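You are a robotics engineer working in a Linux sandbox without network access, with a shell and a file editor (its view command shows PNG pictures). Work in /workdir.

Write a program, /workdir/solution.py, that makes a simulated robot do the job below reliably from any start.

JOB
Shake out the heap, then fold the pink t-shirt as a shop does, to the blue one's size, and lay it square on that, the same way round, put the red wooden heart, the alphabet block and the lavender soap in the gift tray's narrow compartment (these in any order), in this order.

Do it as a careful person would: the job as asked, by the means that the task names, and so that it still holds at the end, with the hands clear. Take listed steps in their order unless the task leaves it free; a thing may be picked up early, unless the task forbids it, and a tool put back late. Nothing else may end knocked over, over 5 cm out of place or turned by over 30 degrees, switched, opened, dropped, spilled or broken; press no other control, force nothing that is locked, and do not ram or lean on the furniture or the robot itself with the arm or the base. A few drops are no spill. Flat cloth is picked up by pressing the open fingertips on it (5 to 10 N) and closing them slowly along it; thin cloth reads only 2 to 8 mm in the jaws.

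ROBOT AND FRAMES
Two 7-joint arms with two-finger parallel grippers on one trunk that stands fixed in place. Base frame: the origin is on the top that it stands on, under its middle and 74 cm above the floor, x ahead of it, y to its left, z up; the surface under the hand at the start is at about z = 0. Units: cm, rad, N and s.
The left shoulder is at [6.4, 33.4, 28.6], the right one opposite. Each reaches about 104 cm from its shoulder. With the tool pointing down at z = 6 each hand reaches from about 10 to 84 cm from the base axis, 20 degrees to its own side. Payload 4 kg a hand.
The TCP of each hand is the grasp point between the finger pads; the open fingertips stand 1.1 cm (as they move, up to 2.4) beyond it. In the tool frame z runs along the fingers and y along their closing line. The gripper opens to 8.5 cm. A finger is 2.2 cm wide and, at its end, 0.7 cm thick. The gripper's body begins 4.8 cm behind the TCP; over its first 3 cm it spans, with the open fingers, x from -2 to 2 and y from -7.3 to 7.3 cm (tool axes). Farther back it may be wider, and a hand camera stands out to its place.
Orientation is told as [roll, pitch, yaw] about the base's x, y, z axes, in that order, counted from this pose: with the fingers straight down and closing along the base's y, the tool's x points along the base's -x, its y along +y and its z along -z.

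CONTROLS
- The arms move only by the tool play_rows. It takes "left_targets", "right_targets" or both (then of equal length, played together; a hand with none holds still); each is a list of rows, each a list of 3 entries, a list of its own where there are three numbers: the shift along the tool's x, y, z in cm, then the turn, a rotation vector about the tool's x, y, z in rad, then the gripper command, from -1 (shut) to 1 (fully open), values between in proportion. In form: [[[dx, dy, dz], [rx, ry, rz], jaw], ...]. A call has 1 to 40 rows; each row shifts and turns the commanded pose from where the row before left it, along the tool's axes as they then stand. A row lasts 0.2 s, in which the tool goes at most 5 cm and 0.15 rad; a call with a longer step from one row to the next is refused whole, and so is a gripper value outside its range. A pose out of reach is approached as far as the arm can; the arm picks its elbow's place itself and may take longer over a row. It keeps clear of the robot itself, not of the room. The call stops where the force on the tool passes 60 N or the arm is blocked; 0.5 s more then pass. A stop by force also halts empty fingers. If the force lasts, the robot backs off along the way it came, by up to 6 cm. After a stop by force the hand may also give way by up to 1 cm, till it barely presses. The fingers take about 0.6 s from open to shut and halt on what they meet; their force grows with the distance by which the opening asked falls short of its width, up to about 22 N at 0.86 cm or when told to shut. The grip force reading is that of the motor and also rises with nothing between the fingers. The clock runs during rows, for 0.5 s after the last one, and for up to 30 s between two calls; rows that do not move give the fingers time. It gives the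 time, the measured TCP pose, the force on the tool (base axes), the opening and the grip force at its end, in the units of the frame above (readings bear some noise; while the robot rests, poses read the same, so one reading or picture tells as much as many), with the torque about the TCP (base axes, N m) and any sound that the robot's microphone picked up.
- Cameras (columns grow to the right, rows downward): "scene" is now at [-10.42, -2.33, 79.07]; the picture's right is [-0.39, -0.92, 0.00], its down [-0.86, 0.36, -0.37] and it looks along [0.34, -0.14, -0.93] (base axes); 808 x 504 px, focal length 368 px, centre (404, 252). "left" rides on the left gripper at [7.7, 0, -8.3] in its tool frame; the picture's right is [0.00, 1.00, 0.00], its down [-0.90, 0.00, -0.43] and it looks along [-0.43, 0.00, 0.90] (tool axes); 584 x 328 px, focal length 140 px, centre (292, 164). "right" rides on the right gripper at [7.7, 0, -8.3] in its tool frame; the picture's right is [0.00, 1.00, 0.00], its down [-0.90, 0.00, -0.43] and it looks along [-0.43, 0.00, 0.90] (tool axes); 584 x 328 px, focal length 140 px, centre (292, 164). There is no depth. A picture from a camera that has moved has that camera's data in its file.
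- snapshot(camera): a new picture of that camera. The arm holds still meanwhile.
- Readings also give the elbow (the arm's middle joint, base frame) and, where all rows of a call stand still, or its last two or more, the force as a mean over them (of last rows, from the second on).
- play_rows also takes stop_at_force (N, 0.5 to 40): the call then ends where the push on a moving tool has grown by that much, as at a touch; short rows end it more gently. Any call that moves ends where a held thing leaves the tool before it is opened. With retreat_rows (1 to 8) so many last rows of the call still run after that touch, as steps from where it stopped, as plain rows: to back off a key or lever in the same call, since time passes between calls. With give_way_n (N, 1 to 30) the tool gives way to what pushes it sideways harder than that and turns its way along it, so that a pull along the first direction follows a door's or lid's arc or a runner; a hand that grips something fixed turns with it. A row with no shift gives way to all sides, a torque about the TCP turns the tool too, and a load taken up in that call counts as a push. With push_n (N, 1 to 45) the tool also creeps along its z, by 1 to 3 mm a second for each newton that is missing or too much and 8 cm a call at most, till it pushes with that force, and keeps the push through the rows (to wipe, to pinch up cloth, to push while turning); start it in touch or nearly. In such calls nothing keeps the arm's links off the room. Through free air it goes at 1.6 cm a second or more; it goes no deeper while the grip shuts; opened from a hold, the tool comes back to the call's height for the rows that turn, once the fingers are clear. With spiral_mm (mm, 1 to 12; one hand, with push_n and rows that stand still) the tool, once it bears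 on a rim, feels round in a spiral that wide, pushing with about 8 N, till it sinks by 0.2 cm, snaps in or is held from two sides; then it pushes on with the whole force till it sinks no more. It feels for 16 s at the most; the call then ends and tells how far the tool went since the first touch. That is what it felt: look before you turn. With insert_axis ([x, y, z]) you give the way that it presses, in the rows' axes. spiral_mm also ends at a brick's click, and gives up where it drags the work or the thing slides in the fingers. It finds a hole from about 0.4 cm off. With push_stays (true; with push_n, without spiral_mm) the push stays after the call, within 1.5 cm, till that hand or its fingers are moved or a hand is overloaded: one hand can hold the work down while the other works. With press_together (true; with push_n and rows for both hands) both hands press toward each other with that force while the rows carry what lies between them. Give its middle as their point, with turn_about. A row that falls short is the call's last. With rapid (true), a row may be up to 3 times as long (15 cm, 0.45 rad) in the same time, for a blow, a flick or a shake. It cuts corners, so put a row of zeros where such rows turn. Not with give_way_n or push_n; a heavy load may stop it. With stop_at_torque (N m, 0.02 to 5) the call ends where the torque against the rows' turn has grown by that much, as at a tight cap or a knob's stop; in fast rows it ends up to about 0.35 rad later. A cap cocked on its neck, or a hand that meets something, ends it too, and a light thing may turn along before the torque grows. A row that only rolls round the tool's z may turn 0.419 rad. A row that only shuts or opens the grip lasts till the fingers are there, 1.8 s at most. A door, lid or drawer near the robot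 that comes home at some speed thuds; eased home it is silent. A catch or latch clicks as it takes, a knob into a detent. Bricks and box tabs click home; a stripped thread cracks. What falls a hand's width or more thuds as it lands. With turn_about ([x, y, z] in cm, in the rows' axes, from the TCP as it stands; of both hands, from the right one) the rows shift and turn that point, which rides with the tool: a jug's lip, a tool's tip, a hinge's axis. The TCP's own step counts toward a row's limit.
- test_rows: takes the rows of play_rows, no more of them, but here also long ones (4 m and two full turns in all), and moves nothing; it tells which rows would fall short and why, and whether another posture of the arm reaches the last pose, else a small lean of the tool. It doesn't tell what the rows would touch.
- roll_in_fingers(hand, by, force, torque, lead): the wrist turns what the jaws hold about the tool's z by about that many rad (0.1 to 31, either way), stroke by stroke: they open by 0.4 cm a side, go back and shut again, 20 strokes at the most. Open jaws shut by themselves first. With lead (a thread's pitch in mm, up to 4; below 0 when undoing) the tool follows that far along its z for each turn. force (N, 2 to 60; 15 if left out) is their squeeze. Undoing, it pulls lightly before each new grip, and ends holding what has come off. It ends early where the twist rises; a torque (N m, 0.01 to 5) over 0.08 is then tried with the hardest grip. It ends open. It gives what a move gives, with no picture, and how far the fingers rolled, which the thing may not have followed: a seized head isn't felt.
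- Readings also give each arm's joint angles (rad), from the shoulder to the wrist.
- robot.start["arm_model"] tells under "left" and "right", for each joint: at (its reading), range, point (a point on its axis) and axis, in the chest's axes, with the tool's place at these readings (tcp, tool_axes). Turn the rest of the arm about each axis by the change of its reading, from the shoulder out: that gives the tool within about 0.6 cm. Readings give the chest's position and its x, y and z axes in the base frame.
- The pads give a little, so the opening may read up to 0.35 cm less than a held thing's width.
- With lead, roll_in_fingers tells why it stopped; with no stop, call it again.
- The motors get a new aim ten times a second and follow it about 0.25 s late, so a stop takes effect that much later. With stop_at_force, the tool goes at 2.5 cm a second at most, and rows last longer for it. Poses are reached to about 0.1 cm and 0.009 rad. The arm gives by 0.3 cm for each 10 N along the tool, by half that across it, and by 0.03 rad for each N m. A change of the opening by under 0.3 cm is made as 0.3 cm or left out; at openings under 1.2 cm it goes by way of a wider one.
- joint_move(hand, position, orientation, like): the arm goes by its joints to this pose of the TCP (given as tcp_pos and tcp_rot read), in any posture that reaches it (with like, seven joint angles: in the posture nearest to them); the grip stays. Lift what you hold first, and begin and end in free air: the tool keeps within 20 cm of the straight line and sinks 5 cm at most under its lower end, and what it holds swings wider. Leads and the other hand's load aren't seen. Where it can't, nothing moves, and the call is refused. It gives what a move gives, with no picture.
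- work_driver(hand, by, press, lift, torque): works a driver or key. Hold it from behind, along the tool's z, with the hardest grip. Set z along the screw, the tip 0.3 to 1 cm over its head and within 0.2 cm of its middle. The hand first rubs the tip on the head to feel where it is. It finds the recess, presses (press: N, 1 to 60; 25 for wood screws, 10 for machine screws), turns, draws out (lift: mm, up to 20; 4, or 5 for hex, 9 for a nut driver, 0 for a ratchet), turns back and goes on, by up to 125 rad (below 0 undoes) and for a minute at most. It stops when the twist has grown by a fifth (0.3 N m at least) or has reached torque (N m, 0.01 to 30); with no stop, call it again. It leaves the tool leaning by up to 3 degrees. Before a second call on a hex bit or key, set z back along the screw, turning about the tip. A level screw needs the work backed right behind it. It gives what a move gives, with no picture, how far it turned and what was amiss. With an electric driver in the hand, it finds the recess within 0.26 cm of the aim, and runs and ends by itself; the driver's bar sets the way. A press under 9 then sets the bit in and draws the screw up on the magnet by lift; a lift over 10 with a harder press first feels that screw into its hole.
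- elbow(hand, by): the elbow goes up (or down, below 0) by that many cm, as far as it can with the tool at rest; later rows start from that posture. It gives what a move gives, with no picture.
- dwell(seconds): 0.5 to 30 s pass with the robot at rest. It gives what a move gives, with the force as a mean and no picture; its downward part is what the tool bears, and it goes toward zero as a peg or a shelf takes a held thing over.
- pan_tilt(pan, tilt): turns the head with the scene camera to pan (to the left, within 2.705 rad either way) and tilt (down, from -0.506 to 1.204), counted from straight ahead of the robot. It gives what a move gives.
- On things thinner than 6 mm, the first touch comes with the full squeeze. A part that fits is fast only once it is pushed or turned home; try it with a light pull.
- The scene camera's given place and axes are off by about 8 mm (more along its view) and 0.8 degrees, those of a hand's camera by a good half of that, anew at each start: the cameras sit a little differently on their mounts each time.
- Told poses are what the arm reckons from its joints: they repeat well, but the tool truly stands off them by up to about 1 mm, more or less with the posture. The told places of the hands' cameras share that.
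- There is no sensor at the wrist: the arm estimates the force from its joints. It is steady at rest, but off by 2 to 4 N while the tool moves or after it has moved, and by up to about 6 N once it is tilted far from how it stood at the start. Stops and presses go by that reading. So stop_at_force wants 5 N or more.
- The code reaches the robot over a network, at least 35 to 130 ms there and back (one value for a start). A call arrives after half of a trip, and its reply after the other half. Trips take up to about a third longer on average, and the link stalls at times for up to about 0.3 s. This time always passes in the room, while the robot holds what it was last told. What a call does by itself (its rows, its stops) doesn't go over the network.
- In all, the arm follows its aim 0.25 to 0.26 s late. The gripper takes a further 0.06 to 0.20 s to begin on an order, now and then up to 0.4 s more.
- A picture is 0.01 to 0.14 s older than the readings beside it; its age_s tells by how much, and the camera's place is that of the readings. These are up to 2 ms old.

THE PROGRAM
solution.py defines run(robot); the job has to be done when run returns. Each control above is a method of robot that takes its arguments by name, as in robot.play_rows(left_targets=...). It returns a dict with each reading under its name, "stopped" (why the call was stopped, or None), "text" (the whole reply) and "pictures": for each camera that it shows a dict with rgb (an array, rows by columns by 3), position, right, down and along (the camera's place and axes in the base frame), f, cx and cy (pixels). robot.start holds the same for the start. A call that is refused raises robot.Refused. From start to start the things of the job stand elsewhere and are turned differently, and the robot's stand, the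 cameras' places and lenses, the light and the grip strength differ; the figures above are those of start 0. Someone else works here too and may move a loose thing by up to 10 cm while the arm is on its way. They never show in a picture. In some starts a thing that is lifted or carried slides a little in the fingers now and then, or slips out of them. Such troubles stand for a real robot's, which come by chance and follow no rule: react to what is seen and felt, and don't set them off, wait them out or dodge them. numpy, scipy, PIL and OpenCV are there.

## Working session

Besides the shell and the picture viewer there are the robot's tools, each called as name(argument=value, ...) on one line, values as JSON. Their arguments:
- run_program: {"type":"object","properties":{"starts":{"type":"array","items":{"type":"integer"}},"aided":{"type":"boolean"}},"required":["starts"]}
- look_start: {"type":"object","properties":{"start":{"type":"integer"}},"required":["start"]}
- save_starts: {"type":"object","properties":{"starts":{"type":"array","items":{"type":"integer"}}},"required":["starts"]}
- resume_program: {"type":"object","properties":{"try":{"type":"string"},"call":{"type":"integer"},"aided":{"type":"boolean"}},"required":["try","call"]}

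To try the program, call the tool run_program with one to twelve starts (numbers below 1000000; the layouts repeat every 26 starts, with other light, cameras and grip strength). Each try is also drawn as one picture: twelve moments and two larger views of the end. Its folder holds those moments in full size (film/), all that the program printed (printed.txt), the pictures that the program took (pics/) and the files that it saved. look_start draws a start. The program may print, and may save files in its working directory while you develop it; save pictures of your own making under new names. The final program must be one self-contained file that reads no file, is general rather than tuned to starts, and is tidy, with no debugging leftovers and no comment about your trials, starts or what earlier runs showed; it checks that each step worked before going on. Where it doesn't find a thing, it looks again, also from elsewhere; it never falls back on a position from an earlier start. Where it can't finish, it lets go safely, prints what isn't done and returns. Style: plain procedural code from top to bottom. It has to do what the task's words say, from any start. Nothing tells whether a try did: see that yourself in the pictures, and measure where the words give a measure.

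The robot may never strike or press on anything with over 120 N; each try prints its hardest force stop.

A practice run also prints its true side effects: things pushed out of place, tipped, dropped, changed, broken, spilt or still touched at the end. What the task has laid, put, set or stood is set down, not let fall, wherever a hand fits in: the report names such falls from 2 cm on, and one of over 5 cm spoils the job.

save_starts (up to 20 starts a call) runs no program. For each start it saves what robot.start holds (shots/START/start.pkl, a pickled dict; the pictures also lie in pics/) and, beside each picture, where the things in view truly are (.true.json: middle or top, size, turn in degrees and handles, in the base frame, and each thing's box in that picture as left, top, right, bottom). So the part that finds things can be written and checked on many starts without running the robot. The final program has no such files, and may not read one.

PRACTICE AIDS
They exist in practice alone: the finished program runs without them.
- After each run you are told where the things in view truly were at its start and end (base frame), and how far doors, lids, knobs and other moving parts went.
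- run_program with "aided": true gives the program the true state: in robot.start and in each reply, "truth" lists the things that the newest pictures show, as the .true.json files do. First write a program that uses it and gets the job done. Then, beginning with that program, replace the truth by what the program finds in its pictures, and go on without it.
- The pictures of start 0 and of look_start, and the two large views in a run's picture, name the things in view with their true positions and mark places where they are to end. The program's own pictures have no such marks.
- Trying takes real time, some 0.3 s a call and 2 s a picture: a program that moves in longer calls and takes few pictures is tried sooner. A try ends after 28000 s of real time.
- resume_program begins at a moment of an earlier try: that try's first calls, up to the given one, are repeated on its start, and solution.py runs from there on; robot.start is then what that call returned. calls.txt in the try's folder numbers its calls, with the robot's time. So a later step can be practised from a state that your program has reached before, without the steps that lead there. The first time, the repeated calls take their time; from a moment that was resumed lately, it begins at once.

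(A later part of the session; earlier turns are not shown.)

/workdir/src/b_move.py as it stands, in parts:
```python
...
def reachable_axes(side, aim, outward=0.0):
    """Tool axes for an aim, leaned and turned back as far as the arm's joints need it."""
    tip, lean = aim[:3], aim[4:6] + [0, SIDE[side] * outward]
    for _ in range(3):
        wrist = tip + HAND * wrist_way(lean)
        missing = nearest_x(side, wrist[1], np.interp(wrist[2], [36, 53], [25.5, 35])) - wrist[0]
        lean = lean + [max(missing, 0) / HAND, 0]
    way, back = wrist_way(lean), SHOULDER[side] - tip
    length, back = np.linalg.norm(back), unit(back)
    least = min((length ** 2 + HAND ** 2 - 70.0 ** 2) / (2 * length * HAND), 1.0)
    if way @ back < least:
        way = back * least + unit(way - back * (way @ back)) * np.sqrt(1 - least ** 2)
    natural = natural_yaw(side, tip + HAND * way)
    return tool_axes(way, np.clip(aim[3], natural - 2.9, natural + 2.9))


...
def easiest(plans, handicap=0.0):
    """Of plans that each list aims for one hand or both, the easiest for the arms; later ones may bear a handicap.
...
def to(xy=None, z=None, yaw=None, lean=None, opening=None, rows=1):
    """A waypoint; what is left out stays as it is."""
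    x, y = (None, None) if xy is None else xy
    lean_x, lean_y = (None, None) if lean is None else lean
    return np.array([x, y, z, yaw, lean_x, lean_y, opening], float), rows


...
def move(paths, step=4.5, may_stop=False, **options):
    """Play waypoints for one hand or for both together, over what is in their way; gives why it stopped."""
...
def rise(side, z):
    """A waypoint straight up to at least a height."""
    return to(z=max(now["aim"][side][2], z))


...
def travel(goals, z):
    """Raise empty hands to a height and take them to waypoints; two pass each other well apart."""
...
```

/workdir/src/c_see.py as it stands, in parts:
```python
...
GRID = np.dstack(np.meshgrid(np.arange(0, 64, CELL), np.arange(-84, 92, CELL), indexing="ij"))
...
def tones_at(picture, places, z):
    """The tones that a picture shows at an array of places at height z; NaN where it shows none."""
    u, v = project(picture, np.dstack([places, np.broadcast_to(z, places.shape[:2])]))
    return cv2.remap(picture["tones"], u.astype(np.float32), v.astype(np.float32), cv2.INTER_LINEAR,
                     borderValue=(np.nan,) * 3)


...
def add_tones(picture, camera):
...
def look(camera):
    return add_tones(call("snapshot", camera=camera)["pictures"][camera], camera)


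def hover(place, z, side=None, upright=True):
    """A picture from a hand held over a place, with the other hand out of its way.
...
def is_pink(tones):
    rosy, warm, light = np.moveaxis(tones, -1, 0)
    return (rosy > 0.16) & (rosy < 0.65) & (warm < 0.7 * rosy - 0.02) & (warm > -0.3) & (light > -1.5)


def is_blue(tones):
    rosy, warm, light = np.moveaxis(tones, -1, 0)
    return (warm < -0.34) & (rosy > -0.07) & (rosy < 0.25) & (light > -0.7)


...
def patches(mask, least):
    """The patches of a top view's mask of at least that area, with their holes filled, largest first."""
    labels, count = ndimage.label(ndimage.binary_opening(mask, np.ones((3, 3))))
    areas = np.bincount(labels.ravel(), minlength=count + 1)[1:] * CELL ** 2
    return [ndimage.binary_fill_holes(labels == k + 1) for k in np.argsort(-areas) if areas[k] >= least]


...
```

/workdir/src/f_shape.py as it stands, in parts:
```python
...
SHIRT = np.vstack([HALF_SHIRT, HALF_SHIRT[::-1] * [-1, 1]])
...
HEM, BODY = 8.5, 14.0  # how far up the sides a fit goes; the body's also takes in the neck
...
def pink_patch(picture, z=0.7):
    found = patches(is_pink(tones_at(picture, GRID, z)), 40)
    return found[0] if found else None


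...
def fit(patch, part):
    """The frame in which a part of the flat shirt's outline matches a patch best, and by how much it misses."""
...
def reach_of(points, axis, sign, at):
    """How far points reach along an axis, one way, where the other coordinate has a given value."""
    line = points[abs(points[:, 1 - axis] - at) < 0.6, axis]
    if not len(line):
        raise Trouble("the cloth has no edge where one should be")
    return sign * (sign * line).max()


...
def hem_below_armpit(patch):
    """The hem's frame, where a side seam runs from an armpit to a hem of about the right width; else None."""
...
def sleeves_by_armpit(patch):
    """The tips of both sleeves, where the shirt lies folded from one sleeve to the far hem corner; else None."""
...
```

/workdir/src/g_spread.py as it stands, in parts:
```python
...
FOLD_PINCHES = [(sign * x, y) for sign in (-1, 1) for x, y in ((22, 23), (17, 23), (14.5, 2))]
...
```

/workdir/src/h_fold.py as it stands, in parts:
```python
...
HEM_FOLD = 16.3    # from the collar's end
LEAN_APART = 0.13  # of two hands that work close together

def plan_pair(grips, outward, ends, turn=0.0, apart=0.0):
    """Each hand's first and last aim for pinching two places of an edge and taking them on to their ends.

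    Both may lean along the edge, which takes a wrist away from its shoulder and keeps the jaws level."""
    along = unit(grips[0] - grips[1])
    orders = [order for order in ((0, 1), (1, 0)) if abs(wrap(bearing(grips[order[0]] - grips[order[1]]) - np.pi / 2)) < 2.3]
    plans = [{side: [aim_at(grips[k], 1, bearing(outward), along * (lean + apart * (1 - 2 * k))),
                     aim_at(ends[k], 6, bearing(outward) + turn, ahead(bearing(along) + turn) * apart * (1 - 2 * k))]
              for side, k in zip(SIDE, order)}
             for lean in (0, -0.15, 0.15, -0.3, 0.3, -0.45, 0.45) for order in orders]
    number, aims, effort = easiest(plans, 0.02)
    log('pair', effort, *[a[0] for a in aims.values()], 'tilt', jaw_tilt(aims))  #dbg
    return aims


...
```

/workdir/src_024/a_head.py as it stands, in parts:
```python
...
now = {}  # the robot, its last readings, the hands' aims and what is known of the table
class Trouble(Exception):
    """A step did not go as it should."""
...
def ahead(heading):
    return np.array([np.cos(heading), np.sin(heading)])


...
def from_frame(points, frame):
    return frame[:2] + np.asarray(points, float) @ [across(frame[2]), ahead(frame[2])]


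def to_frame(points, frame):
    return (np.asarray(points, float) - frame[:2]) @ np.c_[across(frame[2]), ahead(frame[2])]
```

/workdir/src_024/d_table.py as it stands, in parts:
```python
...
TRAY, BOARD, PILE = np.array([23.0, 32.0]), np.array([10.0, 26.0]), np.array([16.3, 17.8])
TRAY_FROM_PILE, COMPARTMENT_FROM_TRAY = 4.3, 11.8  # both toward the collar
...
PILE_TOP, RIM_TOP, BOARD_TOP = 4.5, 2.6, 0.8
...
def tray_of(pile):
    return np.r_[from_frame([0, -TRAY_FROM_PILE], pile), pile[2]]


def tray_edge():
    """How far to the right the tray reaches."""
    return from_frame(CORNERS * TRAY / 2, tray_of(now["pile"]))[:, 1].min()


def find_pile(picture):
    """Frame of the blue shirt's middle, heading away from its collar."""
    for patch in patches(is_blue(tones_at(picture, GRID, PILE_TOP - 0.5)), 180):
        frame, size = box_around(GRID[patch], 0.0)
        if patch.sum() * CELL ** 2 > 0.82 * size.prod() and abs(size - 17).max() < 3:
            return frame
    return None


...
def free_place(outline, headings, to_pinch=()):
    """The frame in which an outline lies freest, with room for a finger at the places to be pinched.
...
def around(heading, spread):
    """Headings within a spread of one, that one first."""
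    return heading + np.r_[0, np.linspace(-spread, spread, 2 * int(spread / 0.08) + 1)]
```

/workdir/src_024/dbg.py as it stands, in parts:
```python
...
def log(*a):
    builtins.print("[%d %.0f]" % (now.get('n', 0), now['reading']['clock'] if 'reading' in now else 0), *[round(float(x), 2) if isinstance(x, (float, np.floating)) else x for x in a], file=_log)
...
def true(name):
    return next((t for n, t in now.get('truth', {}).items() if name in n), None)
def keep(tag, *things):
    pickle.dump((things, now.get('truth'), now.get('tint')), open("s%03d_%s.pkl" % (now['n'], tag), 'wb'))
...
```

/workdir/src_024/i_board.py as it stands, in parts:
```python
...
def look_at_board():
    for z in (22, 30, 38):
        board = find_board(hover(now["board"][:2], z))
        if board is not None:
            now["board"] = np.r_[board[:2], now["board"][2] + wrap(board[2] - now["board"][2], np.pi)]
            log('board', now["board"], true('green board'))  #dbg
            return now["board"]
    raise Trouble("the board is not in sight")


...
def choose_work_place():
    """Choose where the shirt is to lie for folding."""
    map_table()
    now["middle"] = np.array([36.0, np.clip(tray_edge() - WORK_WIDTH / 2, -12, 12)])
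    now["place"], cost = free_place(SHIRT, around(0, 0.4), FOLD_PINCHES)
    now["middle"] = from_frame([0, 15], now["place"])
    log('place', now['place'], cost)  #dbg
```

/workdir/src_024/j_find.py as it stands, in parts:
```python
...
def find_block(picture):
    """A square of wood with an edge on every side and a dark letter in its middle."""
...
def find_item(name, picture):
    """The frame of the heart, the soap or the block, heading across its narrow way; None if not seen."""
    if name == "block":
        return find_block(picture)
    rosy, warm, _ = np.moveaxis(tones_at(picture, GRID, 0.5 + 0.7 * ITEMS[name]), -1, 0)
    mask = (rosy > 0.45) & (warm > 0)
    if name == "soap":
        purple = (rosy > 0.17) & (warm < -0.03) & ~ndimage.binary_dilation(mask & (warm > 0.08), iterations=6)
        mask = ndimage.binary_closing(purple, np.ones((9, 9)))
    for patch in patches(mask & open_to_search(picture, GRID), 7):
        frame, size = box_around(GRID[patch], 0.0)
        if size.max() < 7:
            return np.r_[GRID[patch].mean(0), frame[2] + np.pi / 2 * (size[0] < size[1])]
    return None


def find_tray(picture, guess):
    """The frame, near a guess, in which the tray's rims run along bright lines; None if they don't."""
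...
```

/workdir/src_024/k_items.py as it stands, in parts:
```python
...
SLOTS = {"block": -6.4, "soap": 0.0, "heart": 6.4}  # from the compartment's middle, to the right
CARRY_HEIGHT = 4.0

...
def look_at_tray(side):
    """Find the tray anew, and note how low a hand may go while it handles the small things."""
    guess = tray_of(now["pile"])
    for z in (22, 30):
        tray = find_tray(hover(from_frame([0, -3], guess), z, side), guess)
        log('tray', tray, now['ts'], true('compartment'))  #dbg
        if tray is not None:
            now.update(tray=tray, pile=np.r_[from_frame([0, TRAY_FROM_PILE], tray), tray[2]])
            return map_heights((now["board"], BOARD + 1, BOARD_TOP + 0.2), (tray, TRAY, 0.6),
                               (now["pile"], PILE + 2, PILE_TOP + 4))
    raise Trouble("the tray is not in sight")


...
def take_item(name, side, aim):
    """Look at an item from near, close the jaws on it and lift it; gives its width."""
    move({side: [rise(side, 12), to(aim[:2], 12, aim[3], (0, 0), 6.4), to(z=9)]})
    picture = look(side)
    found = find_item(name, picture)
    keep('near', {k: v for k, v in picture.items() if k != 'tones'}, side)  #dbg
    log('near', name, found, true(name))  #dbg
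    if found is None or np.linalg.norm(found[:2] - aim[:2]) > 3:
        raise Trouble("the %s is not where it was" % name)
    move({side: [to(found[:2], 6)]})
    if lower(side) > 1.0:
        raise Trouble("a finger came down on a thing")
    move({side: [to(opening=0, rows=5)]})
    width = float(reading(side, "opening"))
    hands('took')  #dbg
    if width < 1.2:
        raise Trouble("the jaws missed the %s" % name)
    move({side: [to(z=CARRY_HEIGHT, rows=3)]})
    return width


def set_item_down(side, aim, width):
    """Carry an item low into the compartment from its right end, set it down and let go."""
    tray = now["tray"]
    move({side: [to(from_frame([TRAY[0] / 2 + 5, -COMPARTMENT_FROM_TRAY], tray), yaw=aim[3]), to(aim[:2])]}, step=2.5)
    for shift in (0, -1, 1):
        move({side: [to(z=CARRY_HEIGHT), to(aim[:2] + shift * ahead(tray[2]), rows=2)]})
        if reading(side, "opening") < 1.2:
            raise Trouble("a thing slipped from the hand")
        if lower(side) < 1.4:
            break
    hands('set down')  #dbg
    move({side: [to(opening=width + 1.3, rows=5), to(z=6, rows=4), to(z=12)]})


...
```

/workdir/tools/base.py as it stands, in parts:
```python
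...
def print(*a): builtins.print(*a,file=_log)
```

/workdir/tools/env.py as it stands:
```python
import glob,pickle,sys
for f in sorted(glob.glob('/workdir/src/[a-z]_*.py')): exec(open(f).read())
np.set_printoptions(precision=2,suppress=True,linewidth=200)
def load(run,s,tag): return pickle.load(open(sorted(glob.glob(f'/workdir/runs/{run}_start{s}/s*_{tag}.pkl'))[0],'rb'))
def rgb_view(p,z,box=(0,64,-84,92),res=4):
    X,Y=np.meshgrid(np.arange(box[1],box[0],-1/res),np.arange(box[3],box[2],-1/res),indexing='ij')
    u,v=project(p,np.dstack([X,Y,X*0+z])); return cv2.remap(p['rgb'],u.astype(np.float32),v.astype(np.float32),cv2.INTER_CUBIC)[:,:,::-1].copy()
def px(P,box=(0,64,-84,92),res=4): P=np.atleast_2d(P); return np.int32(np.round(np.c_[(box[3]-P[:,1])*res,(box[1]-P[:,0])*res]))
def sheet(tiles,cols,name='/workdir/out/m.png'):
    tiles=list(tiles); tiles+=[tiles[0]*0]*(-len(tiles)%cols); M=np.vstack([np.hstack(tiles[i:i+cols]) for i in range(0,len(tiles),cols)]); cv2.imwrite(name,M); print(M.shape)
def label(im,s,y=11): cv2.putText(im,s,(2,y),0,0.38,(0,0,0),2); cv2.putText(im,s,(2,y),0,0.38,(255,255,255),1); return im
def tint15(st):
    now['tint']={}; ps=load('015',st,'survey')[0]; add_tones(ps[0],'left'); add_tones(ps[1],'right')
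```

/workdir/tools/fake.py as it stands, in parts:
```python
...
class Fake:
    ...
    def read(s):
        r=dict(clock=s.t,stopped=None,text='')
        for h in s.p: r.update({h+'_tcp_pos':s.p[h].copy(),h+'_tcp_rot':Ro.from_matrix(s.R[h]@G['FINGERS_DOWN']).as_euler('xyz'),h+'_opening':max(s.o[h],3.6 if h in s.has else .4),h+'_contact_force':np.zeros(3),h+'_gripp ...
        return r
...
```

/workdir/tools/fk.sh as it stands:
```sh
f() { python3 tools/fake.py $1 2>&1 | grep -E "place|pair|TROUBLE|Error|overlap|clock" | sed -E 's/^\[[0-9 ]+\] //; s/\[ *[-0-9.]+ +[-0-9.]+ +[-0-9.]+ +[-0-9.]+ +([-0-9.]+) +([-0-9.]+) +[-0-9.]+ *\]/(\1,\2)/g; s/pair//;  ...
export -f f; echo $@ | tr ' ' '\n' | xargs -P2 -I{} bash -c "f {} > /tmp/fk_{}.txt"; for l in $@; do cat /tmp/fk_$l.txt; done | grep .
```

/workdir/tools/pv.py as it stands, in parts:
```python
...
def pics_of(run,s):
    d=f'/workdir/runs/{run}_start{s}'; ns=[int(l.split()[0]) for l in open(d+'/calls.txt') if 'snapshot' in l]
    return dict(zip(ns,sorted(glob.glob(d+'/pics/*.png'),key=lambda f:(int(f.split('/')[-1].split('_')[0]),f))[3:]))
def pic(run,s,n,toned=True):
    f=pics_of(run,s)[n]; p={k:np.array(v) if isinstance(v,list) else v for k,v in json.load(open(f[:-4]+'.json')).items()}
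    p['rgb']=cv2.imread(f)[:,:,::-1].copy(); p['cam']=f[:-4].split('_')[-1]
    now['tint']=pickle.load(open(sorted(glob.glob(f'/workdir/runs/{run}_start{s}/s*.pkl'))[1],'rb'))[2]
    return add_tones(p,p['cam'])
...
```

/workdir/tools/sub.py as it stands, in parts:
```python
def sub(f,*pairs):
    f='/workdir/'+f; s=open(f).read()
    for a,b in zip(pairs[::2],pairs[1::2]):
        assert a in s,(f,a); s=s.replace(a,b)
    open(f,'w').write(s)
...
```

```bash
cd /workdir; python3 - <<'E'
exec(open('/workdir/tools/sub.py').read())
sub('src/b_move.py','[25.5, 35])) - wrist[0]','[24.9, 35])) - wrist[0]')
sub('src/h_fold.py','LEAN_APART = 0.13 ','LEAN_APART = 0.09 ','for lean in (0, -0.15, 0.15, -0.3, 0.3, -0.45, 0.45) for order','for lean in sorted(np.arange(-5, 6) * 0.09, key=abs) for order','easiest(plans, 0.02)','easiest(plans, 0.01)')
sub('src/i_board.py','''    now["place"], cost = free_place(SHIRT, around(0, 0.4), FOLD_PINCHES)
''','''    now["place"], cost = free_place(SHIRT[SHIRT[:, 1] < 30], around(0, 0.4), FOLD_PINCHES)
''','''np.array([36.0, np.clip(tray_edge() - WORK''','''np.array([38.0, np.clip(tray_edge() - WORK''')
E
tools/build.sh tools/cap.py; bash tools/fk.sh 0 1 2 4 8 10 13 15 18 21 23 24
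```

```text
1501 solution.py
0 place [ 20.4 -15.    0. ] 0.0| 0.17 (0.1,-0.) (0.1,-0.) t 0.03| 0.07 (0.,0.) (0.,0.) t 0.0| 0.45 (0.,0.5) (0.,0.4) t 0.0| 0.17 (0.,0.1) (0.,-0.1) t 0.0|clock 374|
1 place [20.4 -1.   0. ] 0.0| 0.07 (0.,0.) (0.,0.) t 0.0| 0.07 (0.,0.) (0.,0.) t 0.0| 0.19 (0.,0.1) (0.,-0.1) t 0.0| 0.23 (0.,0.1) (0.,-0.1) t 0.0|clock 349|
2 place [ 20.4 -20.    0. ] 0.01|ov 1.35|ov 1.34| 0.36 (0.2,-0.1) (0.2,-0.1) t 0.06| 0.07 (0.,0.) (0.,0.) t 0.0| 0.9 (0.,0.5) (0.,0.4) t 0.14| 0.17 (0.,0.1) (0.,-0.1) t 0.0|clock 352|
4 place [20.4 -3.   0. ] 0.0| 0.07 (0.,0.) (0.,0.) t 0.0| 0.07 (0.,0.) (0.,0.) t 0.0| 0.19 (0.,0.1) (0.,-0.1) t 0.0| 0.25 (0.,0.1) (0.,-0.1) t 0.0|clock 384|
8 place [20.4 12.   0. ] 0.0| 0.07 (0.,0.) (0.,0.) t 0.0| 0.07 (0.,0.) (0.,0.) t 0.0| 0.42 (0.,-0.3) (0.,-0.4) t 0.0| 0.43 (0.,0.1) (0.,-0.1) t 0.0|clock 396|
10 place [ 20.4 -12.    0. ] 0.0| 0.06 (0.,0.) (0.,0.) t 0.0| 0.07 (0.,0.) (0.,0.) t 0.0| 0.43 (0.,0.4) (0.,0.3) t 0.0| 0.17 (0.,0.1) (0.,-0.1) t 0.0|clock 408|
13 place [ 19.4 -16.7  -0.1] 0.02| 0.29 (0.2,-0.1) (0.2,-0.1) t 0.06| 0.07 (0.,0.) (0.,0.) t 0.0| 0.66 (0.,0.5) (0.,0.4) t 0.08| 0.17 (0.,0.1) (-0.,-0.1) t 0.0|clock 394|
15 place [20.4 18.   0. ] 0.01| 0.08 (0.,0.) (0.,0.) t 0.0| 0.34 (0.2,0.1) (0.2,0.1) t 0.06| 0.72 (0.,-0.4) (0.,-0.5) t 0.09| 0.54 (0.,0.1) (0.,-0.1) t 0.0|clock 350|
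18 place [20.4  8.   0. ] 0.0| 0.07 (0.,0.) (0.,0.) t 0.0| 0.08 (0.,0.) (0.,0.) t 0.0| 0.37 (0.,-0.1) (0.,-0.3) t 0.01| 0.5 (0.,0.1) (0.,-0.1) t 0.0|clock 346|
21 place [ 20.6 -14.5  -0.2] 0.02| 0.16 (0.1,-0.) (0.1,-0.) t 0.03| 0.06 (0.,0.) (0.,0.) t 0.0| 0.27 (0.1,0.4) (0.,0.3) t 0.0| 0.18 (0.,0.1) (-0.,-0.1) t 0.0|clock 397|
23 place [20.4  9.   0. ] 0.0| 0.07 (0.,0.) (0.,0.) t 0.0| 0.08 (0.,0.) (0.,0.) t 0.0| 0.4 (0.,-0.2) (0.,-0.4) t 0.0| 0.45 (0.,0.1) (0.,-0.1) t 0.0|clock 344|
24 place [ 20.4 -10.    0. ] 0.0| 0.06 (0.,0.) (0.,0.) t 0.0| 0.07 (0.,0.) (0.,0.) t 0.0| 0.47 (0.,0.4) (0.,0.2) t 0.02| 0.28 (0.,0.1) (0.,-0.1) t 0.0|clock 351|
```

```bash
cd /workdir; cat > /tmp/t1.py <<'E'
exec(open('/workdir/tools/pv.py').read())
n=pickle.load(open(sorted(glob.glob('runs/024_start28/n*.now'))[-1],'rb')); now.update(n)
p=pic('024',28,394)
loc=np.dstack(np.meshgrid(np.arange(-2.4,2.5,.4),np.arange(-2.4,2.5,.4),indexing='ij'))
t=tones_at(p,from_frame(loc,np.array([26.9,-36.5,np.radians(11)])),4.4)
for k in range(3): print((t[1:-1,:,k]*100).astype(int)[::2])
print(find_block(p),now['bs'])
for s,ns in ((42,(336,338,340)),):
    n=pickle.load(open(sorted(glob.glob('runs/024_start42/n*.now'))[-1],'rb')); now.update(n)
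    print([m for m in pics_of('024',42) if 326<m<342])
E
python3 /tmp/t1.py; python3 tools/pv.py 024 42:340:4
```

```text
[[-19 -17 -16 -18 -17 -15 -17 -18 -17 -19 -19 -20 -20]
 [-17   1   6   6   6   6   5   4   4   5 -11 -18 -18]
 [-15   1   4   7   9   9   5   4   8   6 -11 -20 -18]
 [-16   1   3   6  10  12  10   8   9   6 -12 -19 -20]
 [-20   1   3   5   7   7   6   5   8   6 -12 -18 -20]
 [-22 -11  -9  -8  -5  -6  -6  -5  -5  -5 -17 -20 -20]]
[[-15 -13 -12 -15 -17 -18 -18 -19 -20 -21 -24 -24 -25]
 [ -7  13  11   9   5   1  -4 -10 -16 -16 -11 -23 -24]
 [ -7  12  13   7  -3 -11 -13 -20 -25 -22  -9 -22 -23]
 [ -5  13  15   6 -15 -26 -24 -25 -26 -21  -6 -21 -22]
 [ -2  18  15  12   6   3  -4 -18 -25 -20  -2 -21 -21]
 [  0  33  39  37  30  31  30  31  30  22  -9 -21 -21]]
[[-125 -114  -97  -95  -84  -71  -72  -67  -59  -59  -57  -55  -55]
 [-136  -47  -27  -18  -10   -4    0    3    7    4  -48  -54  -51]
 [-142  -55  -25  -21  -13  -11    2   10   12    8  -54  -58  -58]
 [-149  -61  -28  -24  -21  -19   -5   10   12    7  -63  -63  -65]
 [-157  -65  -29  -21  -12   -6    1    9   12    7  -67  -67  -71]
 [-138  -89  -66  -58  -57  -58  -57  -54  -54  -51  -77  -70  -72]]
[ 31.7  -27.94   0.4 ] 0.10491740291966421
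[328, 336, 338, 340]
(260, 1860, 3)
```

View /workdir/out/m.png

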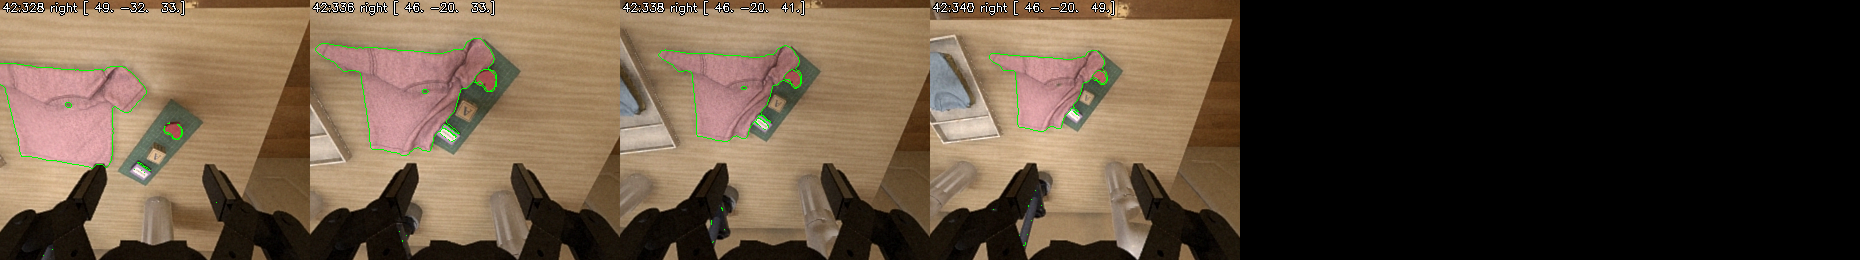

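```bash
cd /workdir; python3 - <<'E'
exec(open('/workdir/tools/sub.py').read())
sub('src/k_items.py','CARRY_HEIGHT = 4.0','CARRY_HEIGHT, OVER_RIM = 4.0, 5.3',
'''    """Carry an item low into the compartment from its right end, set it down and let go."""
    tray = now["tray"]
    move({side: [to(from_frame([TRAY[0] / 2 + 5, -COMPARTMENT_FROM_TRAY], tray), yaw=aim[3]), to(aim[:2])]}, step=2.5)
''','''    """Carry an item low into the compartment from its right end, set it down and let go."""
    tray = now["tray"]
    entry = from_frame([TRAY[0] / 2 + 5, -COMPARTMENT_FROM_TRAY], tray)
    move({side: [to(entry, yaw=aim[3]), to(z=OVER_RIM, rows=2), to(aim[:2])]}, step=2.5)
''',
'''    move({side: [rise(side, 12), to(aim[:2], 12, aim[3], (0, 0), 6.4), to(z=9)]})
    picture = look(side)
    found = find_item(name, picture)
    keep('near', {k: v for k, v in picture.items() if k != 'tones'}, side)  #dbg
    log('near', name, found, true(name))  #dbg
    if found is None or np.linalg.norm(found[:2] - aim[:2]) > 3:
        raise Trouble("the %s is not where it was" % name)
    move({side: [to(found[:2], 6)]})
''','''    travel({side: to(aim[:2], 12, aim[3], (0, 0), 6.4)}, 12)
    for back, z in ((0, 9), (0, 14), (5, 12)):
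        move({side: [to(aim[:2] + back * ahead(aim[3]), z)]})
        picture = look(side)
        found = find_item(name, picture)
        keep('near', {k: v for k, v in picture.items() if k != 'tones'}, side)  #dbg
        log('near', name, found, true(name))  #dbg
        if found is not None and np.linalg.norm(found[:2] - aim[:2]) < 3:
            break
    else:
        raise Trouble("the %s is not where it was" % name)
    move({side: [to(found[:2], 8), to(z=6)]})
''',
'''    guess = tray_of(now["pile"])
    for z in (22, 30):
        tray = find_tray(hover(from_frame([0, -3], guess), z, side), guess)
''','''    for z in (22, 30, 38):
        picture = hover(from_frame([0, -3], tray_of(now["pile"])), z, side)
        pile = find_pile(picture, covered=True) if z > 22 else None
        tray = find_tray(picture, tray_of(now["pile"] if pile is None else pile))
''')
sub('src/d_table.py','''def find_pile(picture):
    """Frame of the blue shirt's middle, heading away from its collar."""
    for patch in patches(is_blue(tones_at(picture, GRID, PILE_TOP - 0.5)), 180):
''','''def find_pile(picture, covered=False):
    """Frame of the pile's middle, heading away from its collars; it may be covered with the pink shirt."""
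    tones = tones_at(picture, GRID, PILE_TOP - 0.5 + covered)
    for patch in patches(is_blue(tones) | is_pink(tones) & covered, 180):
''')
sub('src/j_find.py','(warm < -0.03)','(warm < -0.03)')
E
cat > tools/cap.py <<'E'
TIME_FOR_SHIRT = 640
_attempt = attempt
def attempt(what, seconds, step, *a):
    done = []
    _attempt(what, seconds, lambda *b: (step(*b), done.append(1)), *a)
    if not done and 'folding' in what: raise Trouble('cap')
E
tools/build.sh tools/cap.py; bash tools/fk.sh 3 9
```

```text
1513 solution.py
3 place [20.4 -4.   0. ] 0.0| 0.07 (0.,0.) (0.,0.) t 0.0| 0.07 (0.,0.) (0.,0.) t 0.0| 0.34 (0.,0.2) (0.,0.) t 0.0| 0.34 (0.,0.1) (0.,-0.1) t 0.0|clock 410|
9 place [20.4 -1.   0. ] 0.0| 0.07 (0.,0.) (0.,0.) t 0.0| 0.07 (0.,0.) (0.,0.) t 0.0| 0.19 (0.,0.1) (0.,-0.1) t 0.0| 0.24 (0.,0.1) (0.,-0.1) t 0.0|clock 379|
```

```bash
cd /workdir; cat > tools/notch2.py <<'E'
exec(open('/workdir/tools/env.py').read())
tiles=[];none=0
for f in sorted(glob.glob('runs/0[12][0-9]_start*/s*_down.pkl')+glob.glob('runs/0[12][0-9]_start*/s*_rope.pkl')):
    if f[5:8]<'016' or '018'<=f[5:8]<='023': continue
    try:
        things,truth,tint=pickle.load(open(f,'rb')); p=things[0]; now['tint']={'c':tint[things[1]]}
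        t=truth['pink baby t-shirt']; add_tones(p,'c'); patch=pink_patch(p)
    except Exception as e: continue
    if patch is None: continue
    a=patch.sum()/16
    if a<420 or a>800: continue
    if fit(patch,HEM)[1]<.56: continue
    hem,sl=hem_below_armpit(patch),sleeves_by_armpit(patch); P=GRID[patch]
    if hem is None and sl is None: none+=1; continue
    C=np.array(t['own_corners'])[:,:2]
    res=4;W=46;c=P.mean(0);B=(c[0]-W/2,c[0]+W/2,c[1]-W/2,c[1]+W/2); im=cv2.resize(rgb_view(p,.7,B,res),(W*res,W*res))
    for q,k in zip(list(C),[(0,255,0)]*2+[(255,0,0)]*2): cv2.circle(im,tuple(px(np.array(q[:2]),B,res)[0]),2,k,-1)
    if hem is not None:
        L=to_frame(P,hem); xs=[reach_of(L,0,s,2.0)-s*1.8 for s in (-1,1)]; sl=[(from_frame([x,reach_of(L,1,-1,x)],hem),-ahead(hem[2])) for x in xs]
    for q,o in sl: cv2.polylines(im,[px(np.array([q,q+3*o]),B,res)],False,(0,0,255) if hem is None else (0,0,0),2)
    label(im,f[6:8]+f[14:-4],W*res-4); tiles.append(im)
print(len(tiles),none); sheet(tiles,10)
E
python3 tools/notch2.py
```

```text
43 45
(920, 1840, 3)
```

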